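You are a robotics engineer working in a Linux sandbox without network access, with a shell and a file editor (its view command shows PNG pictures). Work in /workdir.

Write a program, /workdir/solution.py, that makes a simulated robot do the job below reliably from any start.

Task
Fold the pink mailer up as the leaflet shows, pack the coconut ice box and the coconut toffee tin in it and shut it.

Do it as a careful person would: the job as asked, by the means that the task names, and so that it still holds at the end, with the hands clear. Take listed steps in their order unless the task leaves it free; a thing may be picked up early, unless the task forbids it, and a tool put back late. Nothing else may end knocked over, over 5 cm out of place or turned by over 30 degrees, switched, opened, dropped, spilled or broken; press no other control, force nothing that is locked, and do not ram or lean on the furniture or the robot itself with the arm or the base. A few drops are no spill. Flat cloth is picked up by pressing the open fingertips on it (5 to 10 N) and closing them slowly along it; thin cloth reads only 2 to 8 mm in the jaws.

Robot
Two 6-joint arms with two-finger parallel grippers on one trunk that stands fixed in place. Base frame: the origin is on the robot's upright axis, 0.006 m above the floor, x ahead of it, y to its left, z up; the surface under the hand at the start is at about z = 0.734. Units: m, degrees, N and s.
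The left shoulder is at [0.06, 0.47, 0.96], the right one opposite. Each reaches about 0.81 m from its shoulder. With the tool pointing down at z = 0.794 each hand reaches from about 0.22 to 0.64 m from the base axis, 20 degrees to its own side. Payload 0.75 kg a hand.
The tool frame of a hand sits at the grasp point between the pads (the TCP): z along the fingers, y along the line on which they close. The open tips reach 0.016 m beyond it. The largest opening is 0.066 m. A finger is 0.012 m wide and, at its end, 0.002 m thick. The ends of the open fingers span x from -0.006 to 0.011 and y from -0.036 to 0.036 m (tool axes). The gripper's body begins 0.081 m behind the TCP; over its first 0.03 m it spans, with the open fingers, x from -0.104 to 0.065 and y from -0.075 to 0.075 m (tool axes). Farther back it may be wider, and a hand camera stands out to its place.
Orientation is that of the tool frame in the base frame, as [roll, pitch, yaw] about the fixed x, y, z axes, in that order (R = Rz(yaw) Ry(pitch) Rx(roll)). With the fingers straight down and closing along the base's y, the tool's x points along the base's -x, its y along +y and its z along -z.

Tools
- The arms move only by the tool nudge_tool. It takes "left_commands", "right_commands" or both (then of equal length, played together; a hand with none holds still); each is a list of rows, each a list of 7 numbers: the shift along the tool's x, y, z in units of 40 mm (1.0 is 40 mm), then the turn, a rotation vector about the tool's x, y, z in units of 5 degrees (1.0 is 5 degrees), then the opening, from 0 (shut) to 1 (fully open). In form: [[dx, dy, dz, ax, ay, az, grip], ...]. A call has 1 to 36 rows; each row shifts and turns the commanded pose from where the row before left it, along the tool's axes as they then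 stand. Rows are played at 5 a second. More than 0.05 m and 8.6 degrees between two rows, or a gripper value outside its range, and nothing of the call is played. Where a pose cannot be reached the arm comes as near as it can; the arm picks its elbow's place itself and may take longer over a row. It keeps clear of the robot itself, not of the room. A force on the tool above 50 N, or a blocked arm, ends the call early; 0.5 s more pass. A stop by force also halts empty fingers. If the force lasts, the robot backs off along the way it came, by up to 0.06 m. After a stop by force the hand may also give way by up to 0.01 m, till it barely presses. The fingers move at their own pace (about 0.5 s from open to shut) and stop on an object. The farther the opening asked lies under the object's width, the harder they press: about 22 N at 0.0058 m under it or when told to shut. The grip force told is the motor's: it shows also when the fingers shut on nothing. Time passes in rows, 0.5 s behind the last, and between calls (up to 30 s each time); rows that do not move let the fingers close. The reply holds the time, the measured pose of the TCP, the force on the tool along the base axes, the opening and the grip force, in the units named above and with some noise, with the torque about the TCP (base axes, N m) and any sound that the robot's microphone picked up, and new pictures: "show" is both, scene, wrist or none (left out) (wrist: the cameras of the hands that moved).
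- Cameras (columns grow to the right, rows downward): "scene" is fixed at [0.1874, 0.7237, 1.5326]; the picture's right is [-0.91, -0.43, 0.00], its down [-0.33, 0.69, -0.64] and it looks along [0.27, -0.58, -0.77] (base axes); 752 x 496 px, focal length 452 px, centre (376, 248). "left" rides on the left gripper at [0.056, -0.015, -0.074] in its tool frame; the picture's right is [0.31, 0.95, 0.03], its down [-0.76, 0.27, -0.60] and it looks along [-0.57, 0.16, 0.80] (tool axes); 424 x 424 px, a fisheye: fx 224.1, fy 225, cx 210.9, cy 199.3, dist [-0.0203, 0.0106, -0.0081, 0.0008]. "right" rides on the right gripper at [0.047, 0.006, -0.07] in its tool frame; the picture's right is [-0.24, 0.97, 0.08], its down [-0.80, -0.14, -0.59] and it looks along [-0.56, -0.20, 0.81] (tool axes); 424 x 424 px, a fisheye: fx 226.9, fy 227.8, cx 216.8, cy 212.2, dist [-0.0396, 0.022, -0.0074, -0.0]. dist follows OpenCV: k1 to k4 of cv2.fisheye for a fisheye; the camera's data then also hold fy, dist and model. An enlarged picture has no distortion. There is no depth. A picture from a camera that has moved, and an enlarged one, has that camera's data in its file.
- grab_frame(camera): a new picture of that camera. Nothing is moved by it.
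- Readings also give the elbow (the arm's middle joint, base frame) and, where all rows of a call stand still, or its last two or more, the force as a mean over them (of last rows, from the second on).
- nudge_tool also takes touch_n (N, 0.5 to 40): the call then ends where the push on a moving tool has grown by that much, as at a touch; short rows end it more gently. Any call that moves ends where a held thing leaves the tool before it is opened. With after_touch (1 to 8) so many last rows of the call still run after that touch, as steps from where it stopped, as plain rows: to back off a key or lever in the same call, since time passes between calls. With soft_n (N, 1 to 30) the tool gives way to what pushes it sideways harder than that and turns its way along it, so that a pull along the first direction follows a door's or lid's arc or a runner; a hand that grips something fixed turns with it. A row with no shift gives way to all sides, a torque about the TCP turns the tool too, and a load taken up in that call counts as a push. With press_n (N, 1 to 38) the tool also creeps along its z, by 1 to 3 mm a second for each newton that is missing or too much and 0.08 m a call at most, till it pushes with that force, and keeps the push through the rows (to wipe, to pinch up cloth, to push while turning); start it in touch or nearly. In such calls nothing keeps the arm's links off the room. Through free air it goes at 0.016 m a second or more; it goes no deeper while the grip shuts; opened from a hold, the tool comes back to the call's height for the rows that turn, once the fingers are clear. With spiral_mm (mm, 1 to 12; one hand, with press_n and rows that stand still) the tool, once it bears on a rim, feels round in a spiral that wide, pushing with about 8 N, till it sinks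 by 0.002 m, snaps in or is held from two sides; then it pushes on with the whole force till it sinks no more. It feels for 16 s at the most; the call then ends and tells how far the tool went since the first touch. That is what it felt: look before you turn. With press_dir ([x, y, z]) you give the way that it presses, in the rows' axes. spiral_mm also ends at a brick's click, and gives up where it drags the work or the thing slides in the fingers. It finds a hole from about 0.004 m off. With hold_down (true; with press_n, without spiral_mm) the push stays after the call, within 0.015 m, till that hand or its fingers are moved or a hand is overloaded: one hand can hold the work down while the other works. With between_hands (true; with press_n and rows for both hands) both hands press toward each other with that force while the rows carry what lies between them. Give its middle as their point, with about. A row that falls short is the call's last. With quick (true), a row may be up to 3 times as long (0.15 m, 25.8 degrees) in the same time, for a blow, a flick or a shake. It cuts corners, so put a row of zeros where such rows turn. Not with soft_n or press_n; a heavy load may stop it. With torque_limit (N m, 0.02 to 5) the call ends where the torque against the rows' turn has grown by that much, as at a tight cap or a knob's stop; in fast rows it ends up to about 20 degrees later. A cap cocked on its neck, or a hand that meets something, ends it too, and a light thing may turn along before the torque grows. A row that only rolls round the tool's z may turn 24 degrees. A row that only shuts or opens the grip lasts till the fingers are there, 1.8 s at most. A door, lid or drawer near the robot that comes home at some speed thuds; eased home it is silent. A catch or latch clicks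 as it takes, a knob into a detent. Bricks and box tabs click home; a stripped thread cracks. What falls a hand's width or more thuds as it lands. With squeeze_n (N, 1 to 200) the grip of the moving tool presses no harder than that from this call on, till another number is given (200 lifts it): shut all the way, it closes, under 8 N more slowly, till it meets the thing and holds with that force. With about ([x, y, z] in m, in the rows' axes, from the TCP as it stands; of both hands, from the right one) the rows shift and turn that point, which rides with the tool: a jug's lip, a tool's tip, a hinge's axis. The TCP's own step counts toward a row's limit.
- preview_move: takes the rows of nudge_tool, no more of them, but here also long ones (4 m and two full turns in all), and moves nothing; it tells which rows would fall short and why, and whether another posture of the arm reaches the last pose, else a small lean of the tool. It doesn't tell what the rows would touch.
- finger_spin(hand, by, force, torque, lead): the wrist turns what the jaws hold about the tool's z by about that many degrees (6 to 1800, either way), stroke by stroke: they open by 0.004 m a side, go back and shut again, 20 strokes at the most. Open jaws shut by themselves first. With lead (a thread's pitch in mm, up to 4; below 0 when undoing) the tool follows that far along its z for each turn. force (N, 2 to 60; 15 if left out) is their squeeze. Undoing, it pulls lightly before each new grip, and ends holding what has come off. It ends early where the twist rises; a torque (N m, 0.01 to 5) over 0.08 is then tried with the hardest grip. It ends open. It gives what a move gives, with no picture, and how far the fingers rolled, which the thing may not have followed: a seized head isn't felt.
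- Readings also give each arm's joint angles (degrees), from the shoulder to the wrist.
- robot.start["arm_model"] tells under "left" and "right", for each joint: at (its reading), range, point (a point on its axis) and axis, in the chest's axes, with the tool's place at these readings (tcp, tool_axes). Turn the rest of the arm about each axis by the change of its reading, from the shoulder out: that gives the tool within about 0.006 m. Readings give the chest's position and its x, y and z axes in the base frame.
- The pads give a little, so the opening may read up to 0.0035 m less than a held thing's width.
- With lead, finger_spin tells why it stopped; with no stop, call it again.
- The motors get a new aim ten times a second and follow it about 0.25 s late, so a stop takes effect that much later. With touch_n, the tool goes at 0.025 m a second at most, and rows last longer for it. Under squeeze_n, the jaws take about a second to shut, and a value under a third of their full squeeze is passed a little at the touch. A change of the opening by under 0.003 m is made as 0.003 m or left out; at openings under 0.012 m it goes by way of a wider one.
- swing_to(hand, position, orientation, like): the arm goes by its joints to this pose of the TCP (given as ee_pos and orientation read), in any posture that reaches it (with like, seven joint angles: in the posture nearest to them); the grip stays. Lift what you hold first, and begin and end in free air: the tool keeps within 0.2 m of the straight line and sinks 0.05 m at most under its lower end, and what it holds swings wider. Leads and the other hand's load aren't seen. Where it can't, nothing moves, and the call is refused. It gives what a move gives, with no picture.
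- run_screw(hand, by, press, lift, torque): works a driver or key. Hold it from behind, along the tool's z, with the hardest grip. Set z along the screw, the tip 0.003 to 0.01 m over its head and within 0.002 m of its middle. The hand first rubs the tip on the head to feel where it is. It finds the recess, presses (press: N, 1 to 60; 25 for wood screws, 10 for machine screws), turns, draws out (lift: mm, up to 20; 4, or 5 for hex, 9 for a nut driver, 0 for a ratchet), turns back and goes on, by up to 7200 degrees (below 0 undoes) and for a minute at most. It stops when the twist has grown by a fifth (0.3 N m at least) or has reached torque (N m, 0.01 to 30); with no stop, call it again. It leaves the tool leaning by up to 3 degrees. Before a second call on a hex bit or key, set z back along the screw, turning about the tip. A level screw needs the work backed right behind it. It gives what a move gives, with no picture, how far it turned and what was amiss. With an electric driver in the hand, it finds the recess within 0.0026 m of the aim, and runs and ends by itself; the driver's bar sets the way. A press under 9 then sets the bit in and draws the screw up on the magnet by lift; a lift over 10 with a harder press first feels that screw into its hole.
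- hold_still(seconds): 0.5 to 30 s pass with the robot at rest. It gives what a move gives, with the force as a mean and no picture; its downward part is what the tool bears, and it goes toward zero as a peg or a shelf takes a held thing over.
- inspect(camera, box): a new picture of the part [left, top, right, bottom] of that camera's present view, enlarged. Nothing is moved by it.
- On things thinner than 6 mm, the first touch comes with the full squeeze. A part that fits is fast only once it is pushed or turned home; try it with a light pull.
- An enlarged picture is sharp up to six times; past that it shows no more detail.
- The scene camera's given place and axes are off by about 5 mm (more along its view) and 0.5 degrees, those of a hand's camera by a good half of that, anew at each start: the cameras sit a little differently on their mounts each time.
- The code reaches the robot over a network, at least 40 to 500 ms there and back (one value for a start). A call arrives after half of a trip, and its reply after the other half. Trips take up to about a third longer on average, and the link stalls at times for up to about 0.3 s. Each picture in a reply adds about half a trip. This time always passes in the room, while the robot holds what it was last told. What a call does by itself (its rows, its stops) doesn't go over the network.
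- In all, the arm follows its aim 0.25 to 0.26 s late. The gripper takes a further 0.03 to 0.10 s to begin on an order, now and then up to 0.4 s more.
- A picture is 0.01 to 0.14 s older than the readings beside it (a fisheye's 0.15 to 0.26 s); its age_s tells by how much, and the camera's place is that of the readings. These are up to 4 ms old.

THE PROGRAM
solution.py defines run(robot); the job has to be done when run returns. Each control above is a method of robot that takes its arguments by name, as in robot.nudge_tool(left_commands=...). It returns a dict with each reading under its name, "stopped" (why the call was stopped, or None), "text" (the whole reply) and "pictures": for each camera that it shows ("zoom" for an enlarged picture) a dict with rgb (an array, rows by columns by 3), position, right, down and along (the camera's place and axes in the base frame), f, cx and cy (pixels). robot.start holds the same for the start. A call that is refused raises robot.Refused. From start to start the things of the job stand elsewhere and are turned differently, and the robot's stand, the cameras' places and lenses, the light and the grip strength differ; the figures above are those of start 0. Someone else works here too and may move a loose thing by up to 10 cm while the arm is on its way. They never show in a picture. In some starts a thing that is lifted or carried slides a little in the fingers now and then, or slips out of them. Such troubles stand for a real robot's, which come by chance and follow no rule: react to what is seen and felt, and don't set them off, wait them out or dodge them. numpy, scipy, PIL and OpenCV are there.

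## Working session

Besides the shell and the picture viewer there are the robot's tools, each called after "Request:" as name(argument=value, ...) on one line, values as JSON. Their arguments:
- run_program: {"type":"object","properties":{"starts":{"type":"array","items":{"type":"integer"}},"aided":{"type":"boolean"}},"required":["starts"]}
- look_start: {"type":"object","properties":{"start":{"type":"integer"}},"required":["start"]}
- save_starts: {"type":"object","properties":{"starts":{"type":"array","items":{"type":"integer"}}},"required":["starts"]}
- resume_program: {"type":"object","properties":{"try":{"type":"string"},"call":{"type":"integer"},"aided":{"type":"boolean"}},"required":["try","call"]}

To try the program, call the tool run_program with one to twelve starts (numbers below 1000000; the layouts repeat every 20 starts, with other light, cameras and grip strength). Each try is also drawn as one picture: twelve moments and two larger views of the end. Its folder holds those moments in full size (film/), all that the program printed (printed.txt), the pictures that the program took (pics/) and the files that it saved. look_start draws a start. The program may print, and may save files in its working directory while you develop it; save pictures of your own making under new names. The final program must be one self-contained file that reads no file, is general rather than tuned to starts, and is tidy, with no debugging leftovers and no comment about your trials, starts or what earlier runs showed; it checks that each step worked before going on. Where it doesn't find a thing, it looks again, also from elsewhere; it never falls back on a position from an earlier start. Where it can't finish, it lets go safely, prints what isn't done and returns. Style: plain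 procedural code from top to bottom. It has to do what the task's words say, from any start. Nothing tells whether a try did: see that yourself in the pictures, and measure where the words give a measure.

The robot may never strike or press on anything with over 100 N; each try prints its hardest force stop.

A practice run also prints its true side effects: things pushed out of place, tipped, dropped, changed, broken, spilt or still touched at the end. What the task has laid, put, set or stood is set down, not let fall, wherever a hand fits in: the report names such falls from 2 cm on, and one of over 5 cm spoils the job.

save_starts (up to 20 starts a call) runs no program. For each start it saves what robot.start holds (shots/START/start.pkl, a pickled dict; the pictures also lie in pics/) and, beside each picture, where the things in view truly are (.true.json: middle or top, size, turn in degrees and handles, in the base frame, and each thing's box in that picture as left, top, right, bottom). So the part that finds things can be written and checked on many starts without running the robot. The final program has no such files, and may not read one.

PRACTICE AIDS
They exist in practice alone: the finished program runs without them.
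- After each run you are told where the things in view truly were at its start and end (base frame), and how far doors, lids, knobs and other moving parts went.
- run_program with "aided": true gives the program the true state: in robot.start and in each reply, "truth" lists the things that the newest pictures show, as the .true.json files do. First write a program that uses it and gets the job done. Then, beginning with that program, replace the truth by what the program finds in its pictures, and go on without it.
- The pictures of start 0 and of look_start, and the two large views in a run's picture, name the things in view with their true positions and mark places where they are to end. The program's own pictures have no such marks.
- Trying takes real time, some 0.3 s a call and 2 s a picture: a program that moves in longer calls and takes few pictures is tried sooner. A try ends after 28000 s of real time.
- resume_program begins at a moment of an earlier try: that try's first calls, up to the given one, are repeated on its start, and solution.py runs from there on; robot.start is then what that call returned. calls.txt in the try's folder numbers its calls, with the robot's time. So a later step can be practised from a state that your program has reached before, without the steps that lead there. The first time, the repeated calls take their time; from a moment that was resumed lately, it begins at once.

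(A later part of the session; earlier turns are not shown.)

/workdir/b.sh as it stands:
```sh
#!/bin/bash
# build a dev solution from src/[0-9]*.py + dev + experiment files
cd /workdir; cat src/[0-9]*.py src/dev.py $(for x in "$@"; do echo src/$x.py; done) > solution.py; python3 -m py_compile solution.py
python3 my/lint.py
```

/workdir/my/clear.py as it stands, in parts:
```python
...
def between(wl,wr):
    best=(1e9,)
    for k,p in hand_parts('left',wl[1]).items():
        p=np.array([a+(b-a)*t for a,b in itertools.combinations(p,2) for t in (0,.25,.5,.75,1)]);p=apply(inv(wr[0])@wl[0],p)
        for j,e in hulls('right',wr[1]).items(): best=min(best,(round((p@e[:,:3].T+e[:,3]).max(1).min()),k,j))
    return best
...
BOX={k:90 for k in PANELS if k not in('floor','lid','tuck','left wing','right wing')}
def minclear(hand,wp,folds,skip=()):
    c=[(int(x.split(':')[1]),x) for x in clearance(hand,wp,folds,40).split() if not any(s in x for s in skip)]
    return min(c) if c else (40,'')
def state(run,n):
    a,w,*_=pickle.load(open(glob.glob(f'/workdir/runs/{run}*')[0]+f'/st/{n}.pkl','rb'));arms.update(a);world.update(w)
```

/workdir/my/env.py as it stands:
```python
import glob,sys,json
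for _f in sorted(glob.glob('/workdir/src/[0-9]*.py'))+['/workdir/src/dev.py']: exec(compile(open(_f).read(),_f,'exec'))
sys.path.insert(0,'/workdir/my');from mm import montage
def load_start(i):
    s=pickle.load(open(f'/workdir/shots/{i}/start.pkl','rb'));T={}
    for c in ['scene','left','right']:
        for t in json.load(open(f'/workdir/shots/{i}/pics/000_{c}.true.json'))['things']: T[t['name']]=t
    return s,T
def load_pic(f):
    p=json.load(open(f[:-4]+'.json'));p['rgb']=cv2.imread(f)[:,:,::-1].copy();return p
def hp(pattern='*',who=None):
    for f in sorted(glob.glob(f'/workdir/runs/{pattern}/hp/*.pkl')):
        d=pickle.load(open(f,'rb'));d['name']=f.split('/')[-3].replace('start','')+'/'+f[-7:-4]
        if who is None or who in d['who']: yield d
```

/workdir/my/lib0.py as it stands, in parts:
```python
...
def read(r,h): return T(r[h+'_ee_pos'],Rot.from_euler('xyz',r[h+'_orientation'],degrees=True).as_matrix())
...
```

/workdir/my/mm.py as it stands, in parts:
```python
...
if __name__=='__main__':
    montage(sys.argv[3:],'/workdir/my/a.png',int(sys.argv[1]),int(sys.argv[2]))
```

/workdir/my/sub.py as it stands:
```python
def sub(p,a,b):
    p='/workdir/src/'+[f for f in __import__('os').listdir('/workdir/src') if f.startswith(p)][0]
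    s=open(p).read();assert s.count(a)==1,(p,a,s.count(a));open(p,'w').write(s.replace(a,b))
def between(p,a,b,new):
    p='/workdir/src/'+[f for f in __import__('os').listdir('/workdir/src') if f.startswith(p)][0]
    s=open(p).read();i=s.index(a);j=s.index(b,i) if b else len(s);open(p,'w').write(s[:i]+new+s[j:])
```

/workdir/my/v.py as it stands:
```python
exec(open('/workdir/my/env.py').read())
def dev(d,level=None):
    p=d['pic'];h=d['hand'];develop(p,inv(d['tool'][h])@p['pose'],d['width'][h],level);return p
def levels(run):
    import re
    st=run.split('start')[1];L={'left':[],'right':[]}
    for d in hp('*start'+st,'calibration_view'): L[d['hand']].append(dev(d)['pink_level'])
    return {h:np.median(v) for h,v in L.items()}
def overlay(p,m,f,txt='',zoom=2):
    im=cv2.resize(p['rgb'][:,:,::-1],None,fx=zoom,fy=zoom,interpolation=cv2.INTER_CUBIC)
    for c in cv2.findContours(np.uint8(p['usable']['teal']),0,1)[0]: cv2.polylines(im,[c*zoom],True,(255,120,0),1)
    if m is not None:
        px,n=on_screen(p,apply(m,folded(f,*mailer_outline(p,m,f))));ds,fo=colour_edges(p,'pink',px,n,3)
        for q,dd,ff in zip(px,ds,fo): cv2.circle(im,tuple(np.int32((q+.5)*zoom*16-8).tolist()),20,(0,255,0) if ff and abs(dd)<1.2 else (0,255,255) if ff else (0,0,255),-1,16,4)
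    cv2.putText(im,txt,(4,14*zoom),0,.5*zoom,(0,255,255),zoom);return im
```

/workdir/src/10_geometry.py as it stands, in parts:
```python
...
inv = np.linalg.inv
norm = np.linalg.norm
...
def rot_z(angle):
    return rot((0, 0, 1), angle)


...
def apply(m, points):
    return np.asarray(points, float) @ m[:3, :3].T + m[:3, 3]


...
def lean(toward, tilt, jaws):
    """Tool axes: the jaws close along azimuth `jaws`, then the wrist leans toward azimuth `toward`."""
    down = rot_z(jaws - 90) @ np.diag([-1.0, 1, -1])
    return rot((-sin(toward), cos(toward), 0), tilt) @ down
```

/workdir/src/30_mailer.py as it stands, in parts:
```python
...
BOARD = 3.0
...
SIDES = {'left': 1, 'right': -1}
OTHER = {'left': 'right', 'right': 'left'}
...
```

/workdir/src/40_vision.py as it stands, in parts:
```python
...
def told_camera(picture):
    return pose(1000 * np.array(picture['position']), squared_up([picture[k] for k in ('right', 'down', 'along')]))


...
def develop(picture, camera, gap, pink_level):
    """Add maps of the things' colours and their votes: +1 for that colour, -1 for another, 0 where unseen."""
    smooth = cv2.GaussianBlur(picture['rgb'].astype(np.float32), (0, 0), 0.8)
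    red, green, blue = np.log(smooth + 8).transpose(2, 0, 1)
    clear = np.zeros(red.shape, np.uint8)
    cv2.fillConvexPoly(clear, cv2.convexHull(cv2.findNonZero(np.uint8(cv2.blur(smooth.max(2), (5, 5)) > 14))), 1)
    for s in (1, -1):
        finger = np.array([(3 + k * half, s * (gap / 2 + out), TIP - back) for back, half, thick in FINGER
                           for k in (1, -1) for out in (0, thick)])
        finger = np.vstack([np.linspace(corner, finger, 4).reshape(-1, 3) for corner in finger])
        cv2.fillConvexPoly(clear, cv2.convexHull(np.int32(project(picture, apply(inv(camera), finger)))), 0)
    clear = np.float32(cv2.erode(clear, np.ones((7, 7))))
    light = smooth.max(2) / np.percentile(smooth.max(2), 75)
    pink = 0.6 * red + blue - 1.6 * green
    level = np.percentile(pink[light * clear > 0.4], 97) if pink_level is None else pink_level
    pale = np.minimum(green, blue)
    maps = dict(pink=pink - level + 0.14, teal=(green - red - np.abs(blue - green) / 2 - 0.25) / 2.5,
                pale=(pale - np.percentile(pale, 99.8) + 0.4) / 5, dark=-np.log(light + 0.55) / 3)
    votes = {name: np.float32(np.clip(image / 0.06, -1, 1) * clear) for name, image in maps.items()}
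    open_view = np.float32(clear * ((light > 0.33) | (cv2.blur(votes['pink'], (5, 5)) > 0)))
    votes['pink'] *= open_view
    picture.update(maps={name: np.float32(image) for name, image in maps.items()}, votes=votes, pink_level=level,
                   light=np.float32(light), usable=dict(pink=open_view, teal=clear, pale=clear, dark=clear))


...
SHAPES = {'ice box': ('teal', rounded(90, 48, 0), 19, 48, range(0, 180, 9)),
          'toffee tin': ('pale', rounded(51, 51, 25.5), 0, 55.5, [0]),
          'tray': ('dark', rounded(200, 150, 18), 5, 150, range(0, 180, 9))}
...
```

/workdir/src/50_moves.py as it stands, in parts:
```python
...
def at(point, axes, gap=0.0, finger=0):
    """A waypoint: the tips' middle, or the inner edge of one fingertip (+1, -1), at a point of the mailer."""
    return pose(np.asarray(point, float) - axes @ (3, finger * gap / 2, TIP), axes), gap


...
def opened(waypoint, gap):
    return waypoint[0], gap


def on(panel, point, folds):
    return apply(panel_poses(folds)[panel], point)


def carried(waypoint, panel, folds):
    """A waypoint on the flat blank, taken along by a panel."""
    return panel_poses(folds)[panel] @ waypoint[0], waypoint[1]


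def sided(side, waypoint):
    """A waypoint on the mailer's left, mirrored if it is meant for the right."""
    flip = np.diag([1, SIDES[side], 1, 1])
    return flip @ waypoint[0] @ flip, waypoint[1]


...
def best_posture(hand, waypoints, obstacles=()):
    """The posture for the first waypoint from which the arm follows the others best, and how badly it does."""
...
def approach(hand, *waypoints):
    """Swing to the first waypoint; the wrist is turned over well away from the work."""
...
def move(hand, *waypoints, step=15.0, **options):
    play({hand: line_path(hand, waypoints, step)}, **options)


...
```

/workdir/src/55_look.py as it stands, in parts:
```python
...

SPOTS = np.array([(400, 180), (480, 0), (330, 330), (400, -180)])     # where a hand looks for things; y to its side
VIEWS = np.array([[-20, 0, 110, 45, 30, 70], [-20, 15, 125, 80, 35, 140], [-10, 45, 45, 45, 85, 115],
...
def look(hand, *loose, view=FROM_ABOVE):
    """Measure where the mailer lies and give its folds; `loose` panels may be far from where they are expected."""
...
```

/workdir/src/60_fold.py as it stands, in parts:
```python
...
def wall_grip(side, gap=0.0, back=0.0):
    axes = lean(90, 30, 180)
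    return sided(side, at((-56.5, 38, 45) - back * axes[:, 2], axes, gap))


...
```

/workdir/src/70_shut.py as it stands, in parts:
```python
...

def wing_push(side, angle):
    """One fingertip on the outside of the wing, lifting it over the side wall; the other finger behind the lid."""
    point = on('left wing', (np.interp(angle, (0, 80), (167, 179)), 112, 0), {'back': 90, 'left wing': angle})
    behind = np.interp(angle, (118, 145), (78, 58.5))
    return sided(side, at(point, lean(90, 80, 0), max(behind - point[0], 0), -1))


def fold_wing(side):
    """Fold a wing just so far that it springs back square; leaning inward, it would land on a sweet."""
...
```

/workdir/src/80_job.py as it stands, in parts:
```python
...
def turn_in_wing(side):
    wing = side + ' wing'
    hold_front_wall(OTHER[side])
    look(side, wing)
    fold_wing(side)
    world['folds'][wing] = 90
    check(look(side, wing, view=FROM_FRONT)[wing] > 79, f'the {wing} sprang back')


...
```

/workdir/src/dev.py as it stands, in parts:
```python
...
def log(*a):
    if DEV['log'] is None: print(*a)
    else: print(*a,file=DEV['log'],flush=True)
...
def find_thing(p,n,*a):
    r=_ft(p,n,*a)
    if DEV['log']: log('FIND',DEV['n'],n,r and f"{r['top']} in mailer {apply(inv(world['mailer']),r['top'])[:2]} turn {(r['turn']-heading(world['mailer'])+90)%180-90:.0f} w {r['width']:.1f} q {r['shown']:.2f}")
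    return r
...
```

```bash
cd /workdir && cat my/rg.py my/t3.py; cat src/dev.py
```

```text
exec(open('/workdir/my/v.py').read())
N=0
for run in sorted(glob.glob('/workdir/runs/'+sys.argv[1])):
  for l in open(run+'/log.txt'):
    m=re.match(r'LOOK (\d+) \[(.*?)\].* (\d+) ([\d.]+) (\w+=.*)',l)
    if not m: continue
    old={k:int(v) for k,v in re.findall(r'(\w+)=(-?\d+)',m.group(5))}
    if len(old)<2 and len(sys.argv)<3: continue
    d=pickle.load(open(f'{run}/hp/{int(m.group(1)):03d}.pkl','rb'));p=dev(d,d['pic']['pink_level']);w=d['world'];world.update(w)
    L=[k for k in PANELS if short(k) in old and (k!='back' or 'stand_wall' in d['who'] and 'front' not in old)]
    M,f,c,s=track_mailer(p,w['mailer'],w['folds'],L);N+=1
    dp=np.r_[M[:2,3],heading(M)]-np.array(m.group(2).split(),float)
    ch=[(short(k),old[short(k)],round(f[k]),d['tr'].get(k)) for k in L if abs(f[k]-old[short(k)])>3]
    if abs(dp).max()>1.5 or ch or s<float(m.group(4))-.04: print(run[-11:],m.group(1),dp,m.group(4),round(s,2),ch[:4])
print(N)
exec(open('/workdir/my/v.py').read())
TN={'ice box':'coconut ice box','toffee tin':'coconut toffee tin','tray':'black sweets tray'}
rng=np.random.default_rng(0);name=sys.argv[1];bad=0;N=0;E=[]
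for d in hp(sys.argv[2] if len(sys.argv)>2 else '04[3-9]*','pack'):
    if d['who'][-2] not in('survey','hover_over'): continue
    if d['name'].startswith('045_22') and int(d['name'][-3:])>390 or d['name'].startswith('046_22') and int(d['name'][-3:])>480: continue
    p=dev(d,d['pic']['pink_level']);w=d['world'];t=d['things'][TN[name]]
    c=apply(w['M0'],1000*np.array(t['centre']));c[2]=w['mailer'][2,3]+22.5
    a=np.arange(0,360,10);ring=lambda r:seen(p,c+np.c_[r*cos(a),r*sin(a),0*a])[None]
    ok=sample(p['usable']['pale'],ring(26))[0].mean()*(TN[name] in d['fresh'])
    r=find_thing(p,name,c+np.r_[rng.uniform(-70,70,2),0],110 if d['who'][-2][0]=='h' else 220)
    inb='in' if abs(apply(inv(w['mailer']),c)[0])<50 and abs(apply(inv(w['mailer']),c)[1])<70 else '  '
    if ok>.9: N+=1
    if r is not None: E.append(norm((r['top']-c)[:2]))
    if (r is None and ok>.9) or (r is not None and E[-1]>5) or inb=='in' and ok>.9: print(d['name'],d['who'][-2][:5],inb,f'{ok:.1f}',r and ((r['top']-c)[:2],round(r['width']-1000*min(t['size'][:2]),1),round(r['shown'],2)))
print(N,len(E),np.median(E))
# ======== dev only
import pickle, time, copy, glob, types, traceback, os
np.set_printoptions(precision=1,suppress=True,linewidth=220)
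DEV=dict(n=0,tag='',tr={},log=None)
def log(*a):
    if DEV['log'] is None: print(*a)
    else: print(*a,file=DEV['log'],flush=True)
NAMES={'front wall':'front','back wall':'back','tuck flap':'tuck','lid':'lid'}
for _s in SIDES: NAMES.update({_s+' outer wall':_s+' outer',_s+' inner wall':_s+' inner',_s+' wall top':_s+' top',_s+' lid wing':_s+' wing',_s+' front ear':_s+' front ear',_s+' back ear':_s+' back ear'})
def short(n): return n if ' ' not in n else ''.join(w[0] for w in n.split()).upper()
def fmt(f): return ' '.join(f'{short(k)}={f[k]:.0f}' for k in PANELS if k in f and abs(f[k])>.4)
def note_truth(r):
    if 'truth' not in r: return
    t={x['name'].replace('pink mailer ',''):x for x in r['truth']};DEV['fresh']=list(t);DEV.setdefault('things',{}).update(t)
    f={NAMES[k]:v['now'] for k,v in t.items() if k in NAMES};DEV['tr'].update(f);m=t.get('pink mailer')
    if m: DEV['M']=pose(1000*np.array(m['centre'])-[0,0,1.5],rot_z(m['yaw']+90))
    s=f"{m and (m['centre'],m['yaw']+90,m['tilt'])} {fmt(f)}"
    if s!=DEV.get('last'): log('      T',DEV['n'],s)
    DEV['last']=s
def tipat(hand,finger=0,plan=False):
    a=arms[hand];X=forward(a,a['q'])[0] if plan else true_tool(hand)
    return apply(inv(world['mailer'])@X,(3,finger*a['width']/2,TIP))
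def snap(step=False):
    if DEV.get('kept')==DEV['n']: return
    if step: DEV['kept']=DEV['n']
    if DEV['log']: pickle.dump((arms,{a:b for a,b in world.items() if a not in('robot','scene')},{a:b for a,b in world.get('scene',{}).items() if np.size(b)<20},DEV['tr'],DEV.get('M')),open(f"st/{DEV['n']}.pkl",'wb'))
def wrap(robot):
    DEV['log']=open('log.txt','w');os.makedirs('st',exist_ok=True)
    def mk(name):
        def f(**k):
            if name not in('nudge_tool','swing_to'): snap()
            r=getattr(robot,name)(**k);DEV['n']+=1
            if name in('grab_frame','inspect'):
                note_truth(r);snap()
                if 'heard' in r['text']: log('   !',DEV['n'],name,re.findall('heard.*',r['text']))
            elif name!='preview_move':
                extra=[l for l in r['text'].split('\n') if not l.startswith(('left_','right_','clock','chest','left joints','right joints','stops so far'))]
                if extra and name=='nudge_tool' or r['stopped'] or 'heard' in r['text']: log('   !',DEV['n'],str(extra)[:230])
            return r
        return f
    return types.SimpleNamespace(start=robot.start,Refused=robot.Refused,**{n:mk(n) for n in('nudge_tool','swing_to','grab_frame','inspect','hold_still','preview_move')})
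def resume(robot,run,n):
    r=wrap(robot);d=glob.glob(f'/workdir/runs/{run}*')[0]
    a,w,sc,DEV['tr'],DEV['M']=pickle.load(open(f'{d}/st/{n}.pkl','rb'));arms.update(a);world.update(w,robot=r,scene=sc);DEV['n']=n
    return r
_play=play
def play(paths,**o):
    snap()
    try: _play(paths,**o)
    finally:
      r=world['reply']
      for h in paths:
        if 'mailer' in world and not DEV.get('quiet'): log(DEV['n'],f"{r['clock']:.0f}s",[f.name for f in traceback.extract_stack() if f.name not in('play','move')][-1],h[0],tipat(h,plan=True),'err',tipat(h)-tipat(h,plan=True),'F',(world['mailer'][:3,:3].T@r[h+'_contact_force']).round().astype(int),f"w{arms[h]['width']:.1f}",arms[h]['read'].round().astype(int))
    who=[f.name for f in traceback.extract_stack() if f.name not in('play','move')][-1]
    if who in SHOTS: h=list(paths)[-1];shot(tipat(h),250)
def shot(p=(0,0,30),size=260):
    c=world['scene'];p=p if world['mailer'][0,3] else (400,100,0);X=apply(inv(told_camera(c))@world['mailer'],p);u,v=np.clip(project(c,X),0,(752,496));s=size/X[2]*c['f']/2
    return world['robot'].inspect(camera='scene',box=[float(x) for x in(max(0,u-s*1.5),max(0,v-s),min(752,u+s*1.5),min(496,v+s))])['pictures']['zoom']
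_run,_hp,_co,_tm,_ft,_gl,_wait=run,hand_picture,carry_out,track_mailer,find_thing,glance,wait
SHOTS={'fold_wing'}
def main(robot):
    world['scene']=robot.start['pictures']['scene'];_run(wrap(robot))
def from_step(robot,r,n,first,last=99):
    resume(robot,r,n)
    for s in STEPS[first:last]:
        if not carry_out(*s): break
def run(robot):
    try: main(robot)
    except Exception as e: log('ABORT',repr(e),[(f.name,f.lineno) for f in traceback.extract_tb(e.__traceback__)][-5:]);shot()
def carry_out(title,step,*a):
    def f(*a):
        snap(True);log('STEP',[s[0] for s in STEPS].index(title),'at',DEV['n'],title)
        try: step(*a)
        except Exception as e: log('TROUBLE',DEV['n'],repr(e),[f.name for f in traceback.extract_tb(e.__traceback__)][1:5]);shot((0,0,60),400);raise
        if step is calibrate:
            for x in arms.values(): log('  cal',len(x['views']),x['zero'],x['mount'])
            if 'M' in DEV: world['M0']=world['mailer']@inv(DEV['M'])
            log('CAL',twist(DEV.get('M',np.eye(4)),world['mailer']),round(solve_calibration(),2))
    return _co(title,f,*a)
def wait(s):
    _wait(s)
    if s>=5: shot((0,0,60),330)
def off(m): return twist(world['M0']@DEV['M'],m)[[0,1,5]] if 'M0' in world else ''
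def track_mailer(p,m,f,loose):
    o=_tm(p,m,f,loose)
    if DEV['log']: log('LOOK',DEV['n'],np.r_[o[0][:2,3],heading(o[0])],'moved',twist(m,o[0])[[0,1,5]],'off',off(o[0]),o[2],round(o[3],2),' '.join(f'{short(k)}={o[1][k]:.0f}' for k in {'back',*loose}))
    return o
def glance(h):
    m=world['mailer'];r=_gl(h);log('GLANCE',DEV['n'],r,'before',off(m),'after',off(world['mailer']),'moved',twist(m,world['mailer'])[[0,1,5]]);return r
def find_thing(p,n,*a):
    r=_ft(p,n,*a)
    if DEV['log']: log('FIND',DEV['n'],n,r and f"{r['top']} in mailer {apply(inv(world['mailer']),r['top'])[:2]} turn {(r['turn']-heading(world['mailer'])+90)%180-90:.0f} w {r['width']:.1f} q {r['shown']:.2f}")
    return r
def hand_picture(hand):
    p=_hp(hand);os.makedirs('hp',exist_ok=True);fresh=DEV.get('fresh',[]);who=[f.name for f in traceback.extract_stack()]
    pickle.dump(dict(pic={k:v for k,v in p.items() if k not in('maps','votes','usable','light')},hand=hand,who=who[-7:],things=DEV.get('things'),fresh=fresh,tr=DEV['tr'],M=DEV.get('M'),tool={h:true_tool(h) for h in HANDS},width={h:arms[h]['width'] for h in HANDS},world={a:b for a,b in world.items() if a not in('robot','scene','reply')},panels=()),open(f"hp/{DEV['n']:03d}.pkl",'wb'))
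    return p
```

```bash
cd /workdir && cat my/clear.py; grep -n -A14 "def side_axes\|def front_wall_grip\|def grip_front_wall\|^FOR_" src/60_fold.py | head -70; ./S 052 054 070 074 077 | grep "==" | sed 's/\[.*ice/ice/;s/tin.*//' | awk '{printf "%s| ", substr($0,13)} NR%6==0{print ""}'
```

```text
from scipy.spatial import ConvexHull
import itertools
def hand_parts(hand,gap):
    def box(x,y,s): return [(a,b,16-c) for a in x for b in y for c in s]
    P={}
    for f in (1,-1):
        g=gap/2
        P['f%+d'%f]=[(3+k*w,f*(g+t),16-s) for s,w,T in ((0,3,2),(8,7,6),(45,19,22),(66,21,30),(97,21,42)) for k in (1,-1) for t in (0,T)]
    P['body']=box((-22,22),(-75,75),(97,122))+box((-40,30),(-30,30),(97,127))
    P['motor']=box((-27,27),(-27,27),(127,240))
    P['cam']=box((-110,-62),(-22,22),(112,150))+box((-40,),(-15,15),(125,150))
    y=-15 if hand=='left' else 6
    P['eye']=box((35,66),(y-12,y+12),(80,105))
    return {k:np.array(v,float) for k,v in P.items()}
_H={}
def hulls(hand,gap):
    k=(hand,round(gap))
    if k not in _H: _H[k]={n:ConvexHull(p).equations for n,p in hand_parts(*k).items()}
    return _H[k]
def _grid():
    G={}
    for n,(_,_,_,o) in PANELS.items():
        o=np.array(o);pts=[a+(b-a)*t for a,b in zip(o,np.roll(o,-1,0)) for t in np.linspace(0,1,int(norm(b-a)/3)+2)]
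        pts+=[(u,v) for u in np.arange(o[:,0].min(),o[:,0].max(),4) for v in np.arange(o[:,1].min(),o[:,1].max(),4) if cv2.pointPolygonTest(np.float32(o),(u,v),False)>0]
        G[n]=np.c_[np.array(pts),np.full(len(pts),1.5)]
    return G
GRID=_grid()
def clearance(hand,wp,folds,below=10):
    """list of (part,panel,mm) closer than below"""
    T=inv(wp[0]);PP=panel_poses(folds);out=[]
    for n,g in GRID.items():
        p=apply(T@PP[n],g)
        for k,e in hulls(hand,wp[1]).items():
            d=(p@e[:,:3].T+e[:,3]).max(1).min()-1.5
            if d<below: out.append(f'{k}/{short(n)}:{d:.0f}')
    for k,p in hand_parts(hand,wp[1]).items():
        d=apply(wp[0],p)[:,2].min()
        if d<below: out.append(f'{k}/table:{d:.0f}')
    return ' '.join(out)
def between(wl,wr):
    best=(1e9,)
    for k,p in hand_parts('left',wl[1]).items():
        p=np.array([a+(b-a)*t for a,b in itertools.combinations(p,2) for t in (0,.25,.5,.75,1)]);p=apply(inv(wr[0])@wl[0],p)
        for j,e in hulls('right',wr[1]).items(): best=min(best,(round((p@e[:,:3].T+e[:,3]).max(1).min()),k,j))
    return best
def draw(img,pic,cam,tool,hand,gap,col=(0,255,0)):
    for k,p in hand_parts(hand,gap).items():
        px=project(pic,apply(inv(cam)@tool,p));cv2.polylines(img,[cv2.convexHull(np.int32(px))],True,col,1)
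def view(items,folds,az=200,el=25,size=330,scale=.75,centre=(0,0,90)):
    img=np.full((size,size,3),255,np.uint8);d=np.array([cos(az)*cos(el),sin(az)*cos(el),sin(el)]);r=np.array([-sin(az),cos(az),0]);u=np.cross(d,r)
    pr=lambda p:np.int32(np.c_[(p-centre)@r,-(p-centre)@u]*scale+size/2)
    L=[]
    for n,P in panel_poses(folds).items():
        p=apply(P,np.c_[PANELS[n][3],np.full(len(PANELS[n][3]),1.5)]);s=.6+.4*abs(P[:3,2]@d);L.append(((p@d).mean(),pr(p),(170*s,160*s,250*s)))
    for h,wp in items:
        for k,p in hand_parts(h,wp[1]).items():
            p=apply(wp[0],p);L.append(((p@d).mean(),cv2.convexHull(pr(p))[:,0],(120,170,120) if h=='left' else (190,150,110)))
    for _,px,c in sorted(L,key=lambda x:x[0]):
        o=img.copy();cv2.fillPoly(o,[px],c);img=cv2.addWeighted(o,.75,img,.25,0);cv2.polylines(img,[px],True,(0,0,0),1)
    return img
BOX={k:90 for k in PANELS if k not in('floor','lid','tuck','left wing','right wing')}
def minclear(hand,wp,folds,skip=()):
    c=[(int(x.split(':')[1]),x) for x in clearance(hand,wp,folds,40).split() if not any(s in x for s in skip)]
    return min(c) if c else (40,'')
def state(run,n):
    a,w,*_=pickle.load(open(glob.glob(f'/workdir/runs/{run}*')[0]+f'/st/{n}.pkl','rb'));arms.update(a);world.update(w)
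4:FOR_BACK_WALL = (350, 110, -3, 295)
5:FOR_FRONT_WALL = (425, 100, -19, 395)
6:FOR_LEFT_EARS = (392, 70, 2, 372)
7:FOR_RIGHT_EARS = (385, 70, 4, 362)
8:FOR_SIDES = (385, 60, 3, 350)
9:FOR_PACKING = (345, 52, 5, 325)
10:FOR_SHUTTING = (390, 80, 5, 360)
11-
12-
13-def mailer_at(x, y, turn):
14-    return level_pose((x, y, world['mailer'][2, 3], turn))
15-
16-
17-def outside(name, points):
18-    """How far points are outside the rectangle round a thing, seen from above."""
19-    frame = inv(level_pose((*world[name]['top'], world[name]['turn'])))
20-    return (np.abs(apply(frame, points)) - apply(frame, world[name]['outline']).max(0))[..., :2].max(-1)
21-
22-
23-def free_place(x, y, turn, least_x):
24-    """The pose nearest to this one that the mailer can slide to without meeting the tray."""
--
152:def grip_front_wall(side):
153-    approach(side, shifted(wall_grip(side, 50, 90), v=40 * SIDES[side]), wall_grip(side))
154-    move(side, wall_grip(side, 50, 35), step=25)
155-    move(side, wall_grip(side, 50), wall_grip(side), step=10)
156-
157-
158-def release_front_wall(side):
159-    move(side, wall_grip(side, 30), wall_grip(side, 30, 40), shifted(wall_grip(side, JAW, 90), v=60 * SIDES[side]),
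160-         step=25)
161-
162-
163-def ear_push(side, end, angle):
164-    """One fingertip on the outside of a standing ear; at the front the other finger backs the wall.
165-
166-    Where no hand holds the wall, the fingertip rises at first, lest the ear's corner wedge on the card below.
--
212:def side_axes(outward, forward):
213-    return rot((0, -1, 0), forward) @ lean(90, outward, 90)
214-
215-
216-def side_edge(side, angle):
217-    edge = on('left inner', (0, 214.3, 0), {'left outer': angle})
218-    return sided(side, at(edge + (0, 1, -np.interp(angle, (65, 90), (26, 19))), side_axes(24, 0)))
219-
220-
221-def side_push(side, roll, radius, outward, forward):
222-    """One fingertip on the inner wall, the other finger behind the outer wall."""
223-    top = min(0.8 * roll, 90)
224-    point = on('left inner', (0, 153.3 + radius, 0), {'left outer': 90, 'left top': top, 'left inner': roll - top})
225-    across, up = 86.5 - point[1], 65 - point[2]
226-    gap = across / cos(outward) if outward > 0 else across * cos(outward) - min(up, 25) * sin(outward)
45 ice 5.2 28.3 1 | 47 ice 1.9 30.2 3 | 48 ice None | 49 ice 6.9 28.8 3 | 50 ice 3.6 32.1 5 | 51 ice 5.6 29.7 3 | 
```

```bash
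cd /workdir && for r in 048 054 070 074; do ./S $r | grep "==" | sed 's/\[.*ice/ice/;s/tin.*//' | awk '{printf "%s| ", substr($0,13)}'; echo; done; cat > my/t5.py <<'E'
exec(open('/workdir/my/env.py').read());exec(open('/workdir/my/clear.py').read())
def wing_grip(side,angle,gap=0.0,v=103,inc=70,u=182,lid=0):
    flat=at((u,v,BOARD/2),rot_z(inc-90)@lean(90,90,90),gap)
    return sided(side,carried(flat,'left wing',{'back':89,'lid':lid,'left wing':angle}))
for inc in (90,75,60):
  print('inc',inc)
  for side in SIDES:
    for a in (0,60,80,100,110):
        f=dict(BOX,tuck=58);f[side+' wing']=a
        w=wing_grip(side,a,inc=inc);h=wall_grip(OTHER[side])
        b=between(*((w,h) if side=='left' else (h,w)))
        sc=[]
        for r,n in (('077_start80',451),('077_start75',443),('077_start74',456)):
            state(r,n);q,s=best_posture(side,[wing_grip(side,0,50,170,inc)]+[wing_grip(side,x,inc=inc) for x in np.linspace(0,a,4)]);sc.append((round(s),int(q[4])))
        print(side,a,minclear(side,w,f,('W',)),b,sc)
E
python3 my/t5.py
```

```text
33 ice 5.5 29.7 4 | 35 ice 5.9 30.1 3 | 36 ice 5.7 34.1 5 | 37 ice 1.7 31.5 7 | 38 ice 5. 34.7 5 | 39 ice 4. 30.7 3 | 
52 ice 2.6 30.6 4 | 53 ice 5.9 29. 4 | 54 ice 2.7 29.7 3 | 55 ice 7.8 34. 4 | 66 ice 6. 33.5 7 | 68 ice None | 
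56 ice 3.9 33.1 4 | 57 ice 4.5 33.5 7 | 58 ice 5. 34.8 5 | 59 ice 5.4 30.4 3 | 60 ice 5.5 32.3 4 | 61 ice 4.9 30.2 4 | 63 ice 7. 31.6 4 | 64 ice None | 
62 ice 1.8 35.7 7 | 65 ice 6.8 28.1 3 | 67 ice 6.8 31. 4 | 69 ice 4.8 29.7 4 | 70 ice 6.1 30.2 4 | 71 ice 6.6 29.3 3 | 72 ice 4.2 32.6 5 | 73 ice 4.9 30.7 4 | 
inc 90
left 0 (29, 'f+1/lid:29') (99, 'f+1', 'eye') [(0, 88), (0, 88), (0, 88)]
left 60 (14, 'eye/LO:14') (70, 'body', 'eye') [(1, -88), (0, -88), (4, -88)]
left 80 (-1, 'eye/front:-1') (34, 'body', 'eye') [(16, -88), (11, -88), (19, -88)]
left 100 (-1, 'eye/front:-1') (2, 'body', 'eye') [(16, -88), (11, -88), (19, -88)]
left 110 (-1, 'eye/front:-1') (-8, 'body', 'eye') [(16, -88), (11, -88), (19, -88)]
right 0 (29, 'f+1/lid:29') (126, 'eye', 'f-1') [(0, 79), (0, 78), (0, 79)]
right 60 (20, 'eye/RO:20') (78, 'eye', 'body') [(0, -79), (0, -78), (0, -79)]
right 80 (-1, 'eye/front:-1') (39, 'eye', 'body') [(4, -79), (5, -78), (13, -79)]
right 100 (-1, 'eye/front:-1') (0, 'eye', 'body') [(9, -79), (9, -78), (18, -79)]
right 110 (-1, 'eye/front:-1') (-13, 'eye', 'body') [(9, -79), (9, -78), (18, -79)]
inc 75
left 0 (25, 'f+1/lid:25') (99, 'f+1', 'eye') [(0, 74), (0, 74), (0, 74)]
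left 60 (23, 'eye/LO:23') (78, 'body', 'eye') [(0, -74), (0, -74), (0, -74)]
left 80 (18, 'eye/LI:18') (34, 'body', 'eye') [(0, -74), (0, -74), (0, -74)]
left 100 (19, 'eye/front:19') (0, 'body', 'eye') [(0, -74), (0, -74), (0, -74)]
left 110 (17, 'f+1/lid:17') (-8, 'body', 'eye') [(0, -74), (0, -74), (0, -74)]
right 0 (25, 'f+1/lid:25') (118, 'eye', 'f-1') [(0, 66), (0, 66), (0, 66)]
right 60 (24, 'f+1/lid:24') (74, 'eye', 'body') [(0, -66), (0, -66), (0, -66)]
right 80 (18, 'eye/RI:18') (38, 'eye', 'body') [(0, -66), (0, -66), (0, -66)]
right 100 (18, 'eye/front:18') (0, 'eye', 'body') [(0, -66), (0, -66), (0, -66)]
right 110 (17, 'f-1/lid:17') (-13, 'eye', 'body') [(0, -66), (0, -66), (0, -66)]
inc 60
left 0 (23, 'f+1/lid:23') (100, 'f+1', 'eye') [(0, 61), (0, 62), (0, 61)]
left 60 (22, 'f+1/lid:22') (85, 'f-1', 'eye') [(0, -61), (0, -62), (0, -61)]
left 80 (21, 'f+1/lid:21') (46, 'body', 'eye') [(0, -61), (0, -62), (0, -61)]
left 100 (19, 'f+1/lid:19') (8, 'body', 'eye') [(0, -61), (0, -62), (0, -61)]
left 110 (13, 'body/tuck:13') (1, 'body', 'eye') [(0, -61), (0, -62), (0, -61)]
right 0 (23, 'f+1/lid:23') (112, 'eye', 'f-1') [(0, 56), (0, 56), (0, 56)]
right 60 (22, 'f+1/lid:22') (70, 'eye', 'body') [(0, -56), (1, -56), (0, -56)]
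right 80 (21, 'f+1/lid:21') (39, 'eye', 'body') [(0, -56), (1, -56), (0, -56)]
right 100 (19, 'f-1/lid:19') (7, 'eye', 'body') [(1, -56), (2, -56), (0, -56)]
right 110 (13, 'body/tuck:13') (-5, 'eye', 'body') [(0, -56), (1, -56), (0, -56)]
```

```bash
cd /workdir && python3 - <<'E'
exec(open('/workdir/my/sub.py').read())
sub('70','''def wing_push(side, angle):
    """One fingertip on the outside of the wing, lifting it over the side wall; the other finger behind the lid."""
    point = on('left wing', (np.interp(angle, (0, 80), (167, 179)), 112, 0), {'back': 90, 'left wing': angle})
''','''def wing_grip(side, angle, gap=0.0, v=106):
    """The jaws round the wing; they turn with it as far as the other hand leaves room."""
    point, turn = on('left wing', (180, v, 0), {'back': 89, 'left wing': angle}), min(angle, 65)
    return sided(side, at(point, lean(90 + turn, 72, turn), gap, 1))


def crease_wing(side, angle):
    """Bend the wing in the jaws at first; merely pushed, it would take the lid along and catch on the side wall."""
    bend = [wing_grip(side, each) for each in np.linspace(angle, 65, 5)]
    push = [wing_grip(side, each, 22) for each in (65, 82, 98, 115)]
    approach(side, opened(wing_grip(side, angle, v=190), 50), *bend, *push)
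    move(side, opened(wing_grip(side, angle, v=140), 50), step=25)
    move(side, opened(bend[0], 50), bend[0], step=10)
    move(side, *bend, step=6)
    move(side, *push, *push[::-1], step=5)
    move(side, opened(push[0], 50), opened(wing_grip(side, 60, v=170), 50), step=20)


def wing_push(side, angle):
    """One fingertip on the outside of the wing, the other finger behind the lid."""
    point = on('left wing', (179, 112, 0), {'back': 90, 'left wing': angle})
''')
sub('80','''    look(side, wing)
    fold_wing(side)
''','''    angle = look(side, wing)[wing]
    if angle < 45:
        crease_wing(side, angle)
    fold_wing(side)
''')
E
sed -i "s/^SHOTS=.*/SHOTS={'fold_wing','crease_wing','shut_lid'}/" src/dev.py
cat > my/t6.py <<'E'
exec(open('/workdir/my/v.py').read())
# collect tray pictures: (name, picture, camera, width, true tray centre or None)
D=[];seen_=set()
for run in sorted(glob.glob('/workdir/runs/0[4-9]*_start*'))[::-1]:
    st=run.split('start')[1]
    if st in seen_: continue
    got=0
    for d in hp(run.split('/')[-1],'find_tray'):
        w=d['world']
        if 'M0' not in w or 'black sweets tray' not in d['things']: continue
        c=apply(w['M0'],1000*np.array(d['things']['black sweets tray']['centre']));c[2]=w['mailer'][2,3]+12
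        D.append((d['name'],d['pic'],inv(d['tool']['right'])@d['pic']['pose'],d['width']['right'],c));got=1
    if got: seen_.add(st)
cam=D[0][2]
for n in (130,137):
    p=load_pic(f'/workdir/runs/078_start92/pics/{n}_right.png');p['pose']=told_camera(p);D.append((f'92/{n}',p,cam,66,np.array([310,-231,748.])))
pickle.dump(D,open('/workdir/my/tray.pkl','wb'));print(len(D),sorted(seen_))
E
python3 my/t6.py; ls shots
```

```text
78 ['20', '21', '22', '23', '24', '25', '26', '27', '28', '29', '30', '31', '32', '33', '34', '35', '36', '37', '38', '39', '40', '41', '42', '43', '44', '45', '46', '47', '48', '49', '50', '51', '52', '53', '54', '55', '56', '57', '58', '59', '60', '61', '62', '63', '64', '65', '66', '67', '68', '69', '70', '71', '72', '73', '74', '75', '76', '80']
0
1
10
11
12
13
14
15
16
17
18
19
2
22
26
29
3
31
4
42
5
6
62
7
8
9
```

Request:
save_starts(starts=[1000,1001,1002,1003,1004,1005,1006,1007,1008,1009,1010,1011,1012,1013,1014,1015,1016,1017,1018,1019])

```text
shots/1000: start.pkl, pics/000_scene.true.json, pics/000_right.true.json, pics/000_left.true.json
shots/1001: start.pkl, pics/000_scene.true.json, pics/000_right.true.json, pics/000_left.true.json
shots/1002: start.pkl, pics/000_scene.true.json, pics/000_right.true.json, pics/000_left.true.json
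shots/1003: start.pkl, pics/000_scene.true.json, pics/000_right.true.json, pics/000_left.true.json
shots/1004: start.pkl, pics/000_scene.true.json, pics/000_right.true.json, pics/000_left.true.json
shots/1005: start.pkl, pics/000_scene.true.json, pics/000_right.true.json, pics/000_left.true.json
shots/1006: start.pkl, pics/000_scene.true.json, pics/000_right.true.json, pics/000_left.true.json
shots/1007: start.pkl, pics/000_scene.true.json, pics/000_right.true.json, pics/000_left.true.json
shots/1008: start.pkl, pics/000_scene.true.json, pics/000_right.true.json, pics/000_left.true.json
shots/1009: start.pkl, pics/000_scene.true.json, pics/000_right.true.json, pics/000_left.true.json
shots/1010: start.pkl, pics/000_scene.true.json, pics/000_right.true.json, pics/000_left.true.json
shots/1011: start.pkl, pics/000_scene.true.json, pics/000_right.true.json, pics/000_left.true.json
shots/1012: start.pkl, pics/000_scene.true.json, pics/000_right.true.json, pics/000_left.true.json
shots/1013: start.pkl, pics/000_scene.true.json, pics/000_right.true.json, pics/000_left.true.json
shots/1014: start.pkl, pics/000_scene.true.json, pics/000_right.true.json, pics/000_left.true.json
shots/1015: start.pkl, pics/000_scene.true.json, pics/000_right.true.json, pics/000_left.true.json
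shots/1016: start.pkl, pics/000_scene.true.json, pics/000_right.true.json, pics/000_left.true.json
shots/1017: start.pkl, pics/000_scene.true.json, pics/000_right.true.json, pics/000_left.true.json
shots/1018: start.pkl, pics/000_scene.true.json, pics/000_right.true.json, pics/000_left.true.json
shots/1019: start.pkl, pics/000_scene.true.json, pics/000_right.true.json, pics/000_left.true.json
```

```bash
cd /workdir; cat > my/t7.py <<'E'
exec(open('/workdir/my/v.py').read())
D=pickle.load(open('/workdir/my/tray.pkl','rb'));ims=[];S=set()
for name,p,cam,w,c in D:
    st=name.split('/')[0]
    if st in S: continue
    S.add(st);im=cv2.resize(p['rgb'][:250,:,::-1],None,fx=.5,fy=.5,interpolation=cv2.INTER_AREA);cv2.putText(im,st[-2:],(2,12),0,.45,(0,255,255));ims.append(im)
while len(ims)%8: ims.append(0*im)
cv2.imwrite('/workdir/my/a.png',np.vstack([np.hstack(ims[i:i+8]) for i in range(0,len(ims),8)]))
E
python3 my/t7.py
```

```text
(no output)
```

View /workdir/my/a.png

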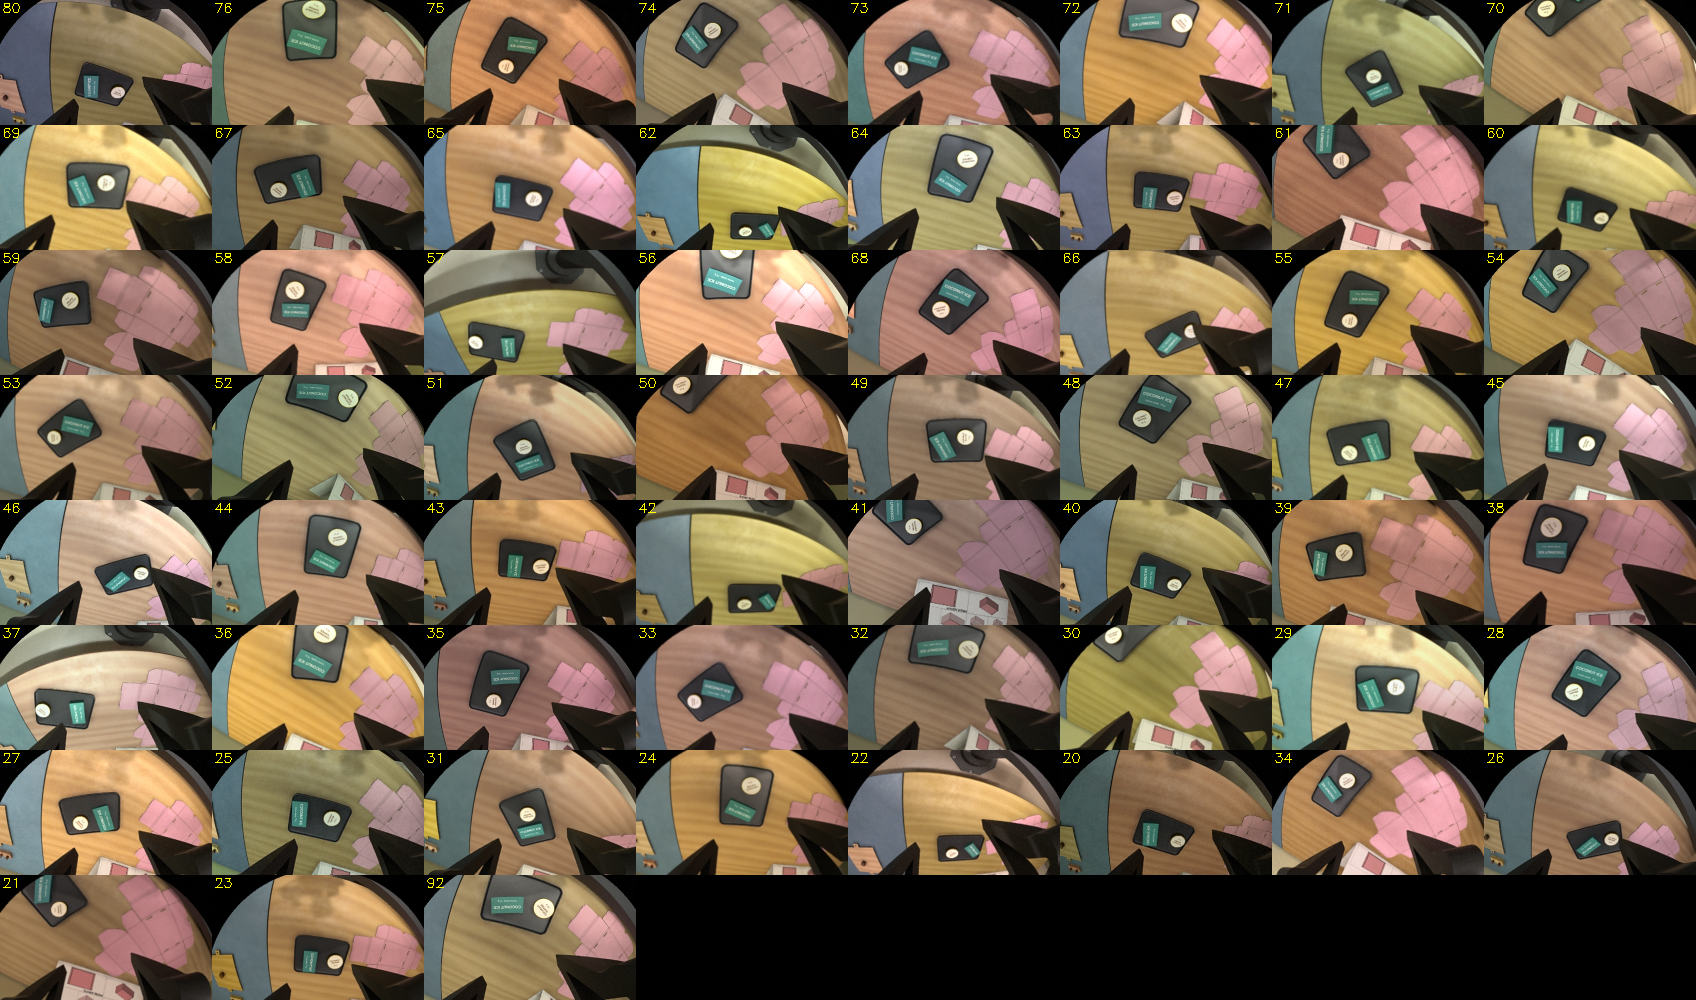

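```bash
cd /workdir && cat > my/t8.py <<'E'
exec(open('/workdir/my/v.py').read())
from multiprocessing import Pool
D=pickle.load(open('/workdir/my/tray.pkl','rb'))
def variant(p,k):
    sm=cv2.GaussianBlur(p['rgb'].astype(np.float32),(0,0),.8);r,g,b=np.log(sm+8).transpose(2,0,1);L=p['light'];cl=p['usable']['dark']
    warm=r-b;wt=np.median(warm[L*cl>.6])
    if k==0: return
    if k==1: m=-np.log(L+.4)/3
    if k==2: m=-np.log(L+.55)/3+np.clip(wt-warm,0,.5)/5
    if k==3: m=-np.log(L+.45)/3+np.clip(wt-warm,0,.5)/5
    p['maps']['dark']=np.float32(m);p['votes']['dark']=np.float32(np.clip(m/.06,-1,1)*cl)
_fo=fit_outline
def fit_outline(*a):
    r=_fo(*a);DEV['fit']=r;return r
def job(a):
    i,k=a;name,p,cam,w,c=D[i];develop(p,cam,w,None);variant(p,k);top=SHAPES['tray'][1]
    e=p['pose'][:3,3];near=np.r_[c[:2]+np.clip((400,-180)-c[:2],-150,150),c[2]]
    r=find_thing(p,'tray',near,220);x,_,n,s=DEV['fit']
    return name,r and round(norm((r['top']-c)[:2])),round(n/len(top),2),round(s,2),x[6:].round(2).tolist()
if __name__=='__main__':
  for k in map(int,sys.argv[1:]):
    R=Pool(8).map(job,[(i,k) for i in range(len(D))])
    print('variant',k,np.median([r[1] for r in R if r[1] is not None]),np.mean([r[3] for r in R]))
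    for r in R:
        if r[1] is None or r[1]>7 or r[3]<.75 or r[0][:2]=='92': print('  ',*r)
E
nproc; python3 my/t8.py 0 1 2 3
```

```text
2
variant 0 1.5 0.952051282051282
   074_70/061 None 0.55 1.03 [-0.04, 0.14]
   052_50/061 None 0.47 0.99 [-0.04, 0.04]
   052_50/064 None 0.13 0.39 [0.0, -0.01]
   047_32/064 None 0.44 0.44 [-0.04, 0.02]
   047_30/061 None 0.28 0.65 [-0.02, 0.0]
   047_30/064 None 0.14 0.41 [-0.01, -0.02]
   92/130 None 0.41 0.62 [0.01, 0.01]
   92/137 None 0.45 0.48 [-0.01, -0.03]
variant 1 2.0 0.9746153846153846
   052_50/061 None 0.47 0.99 [-0.04, 0.05]
   052_50/064 None 0.11 0.35 [0.01, 0.0]
   047_30/061 None 0.36 0.82 [-0.03, 0.02]
   047_30/064 None 0.09 0.27 [0.0, 0.0]
   92/130 14 0.8 0.99 [0.05, -0.03]
   92/137 13 0.76 0.89 [0.05, -0.04]
variant 2 2.0 0.9801282051282052
   052_50/061 None 0.47 0.99 [-0.06, 0.04]
   052_50/064 None 0.13 0.39 [0.0, -0.01]
   047_30/061 None 0.41 0.95 [0.02, 0.01]
   047_30/064 None 0.14 0.41 [-0.01, -0.02]
   92/130 14 0.79 0.98 [0.05, -0.03]
   92/137 13 0.76 0.88 [0.04, -0.03]
variant 3 2.0 0.9798717948717948
   052_50/061 None 0.47 0.99 [-0.05, 0.04]
   052_50/064 None 0.13 0.39 [0.0, -0.01]
   047_30/061 None 0.41 0.95 [0.02, 0.01]
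   047_30/064 None 0.11 0.33 [0.01, -0.0]
   92/130 14 0.79 0.98 [0.05, -0.03]
   92/137 13 0.76 0.88 [0.04, -0.03]
```

```bash
cd /workdir && python3 - <<'E'
exec(open('/workdir/my/sub.py').read())
sub('40','''    pale = np.minimum(green, blue)
''','''    pale, warm = np.minimum(green, blue), red - blue
    grey = np.clip(np.median(warm[light * clear > 0.6]) - warm, 0, 0.5)       # black shines grey under a lamp
''')
sub('40','''dark=-np.log(light + 0.55) / 3)''','''dark=grey / 5 - np.log(light + 0.55) / 3)''')
sub('55','''SPOTS = np.array([(400, 180), (480, 0), (330, 330), (400, -180)])     # where a hand looks for things; y to its side''','''SPOTS = np.array([(400, 180), (330, 330), (480, 0), (300, 130), (400, -180)])   # where a hand looks; y to its side''')
E
./b.sh
```

```text
(no output)
```

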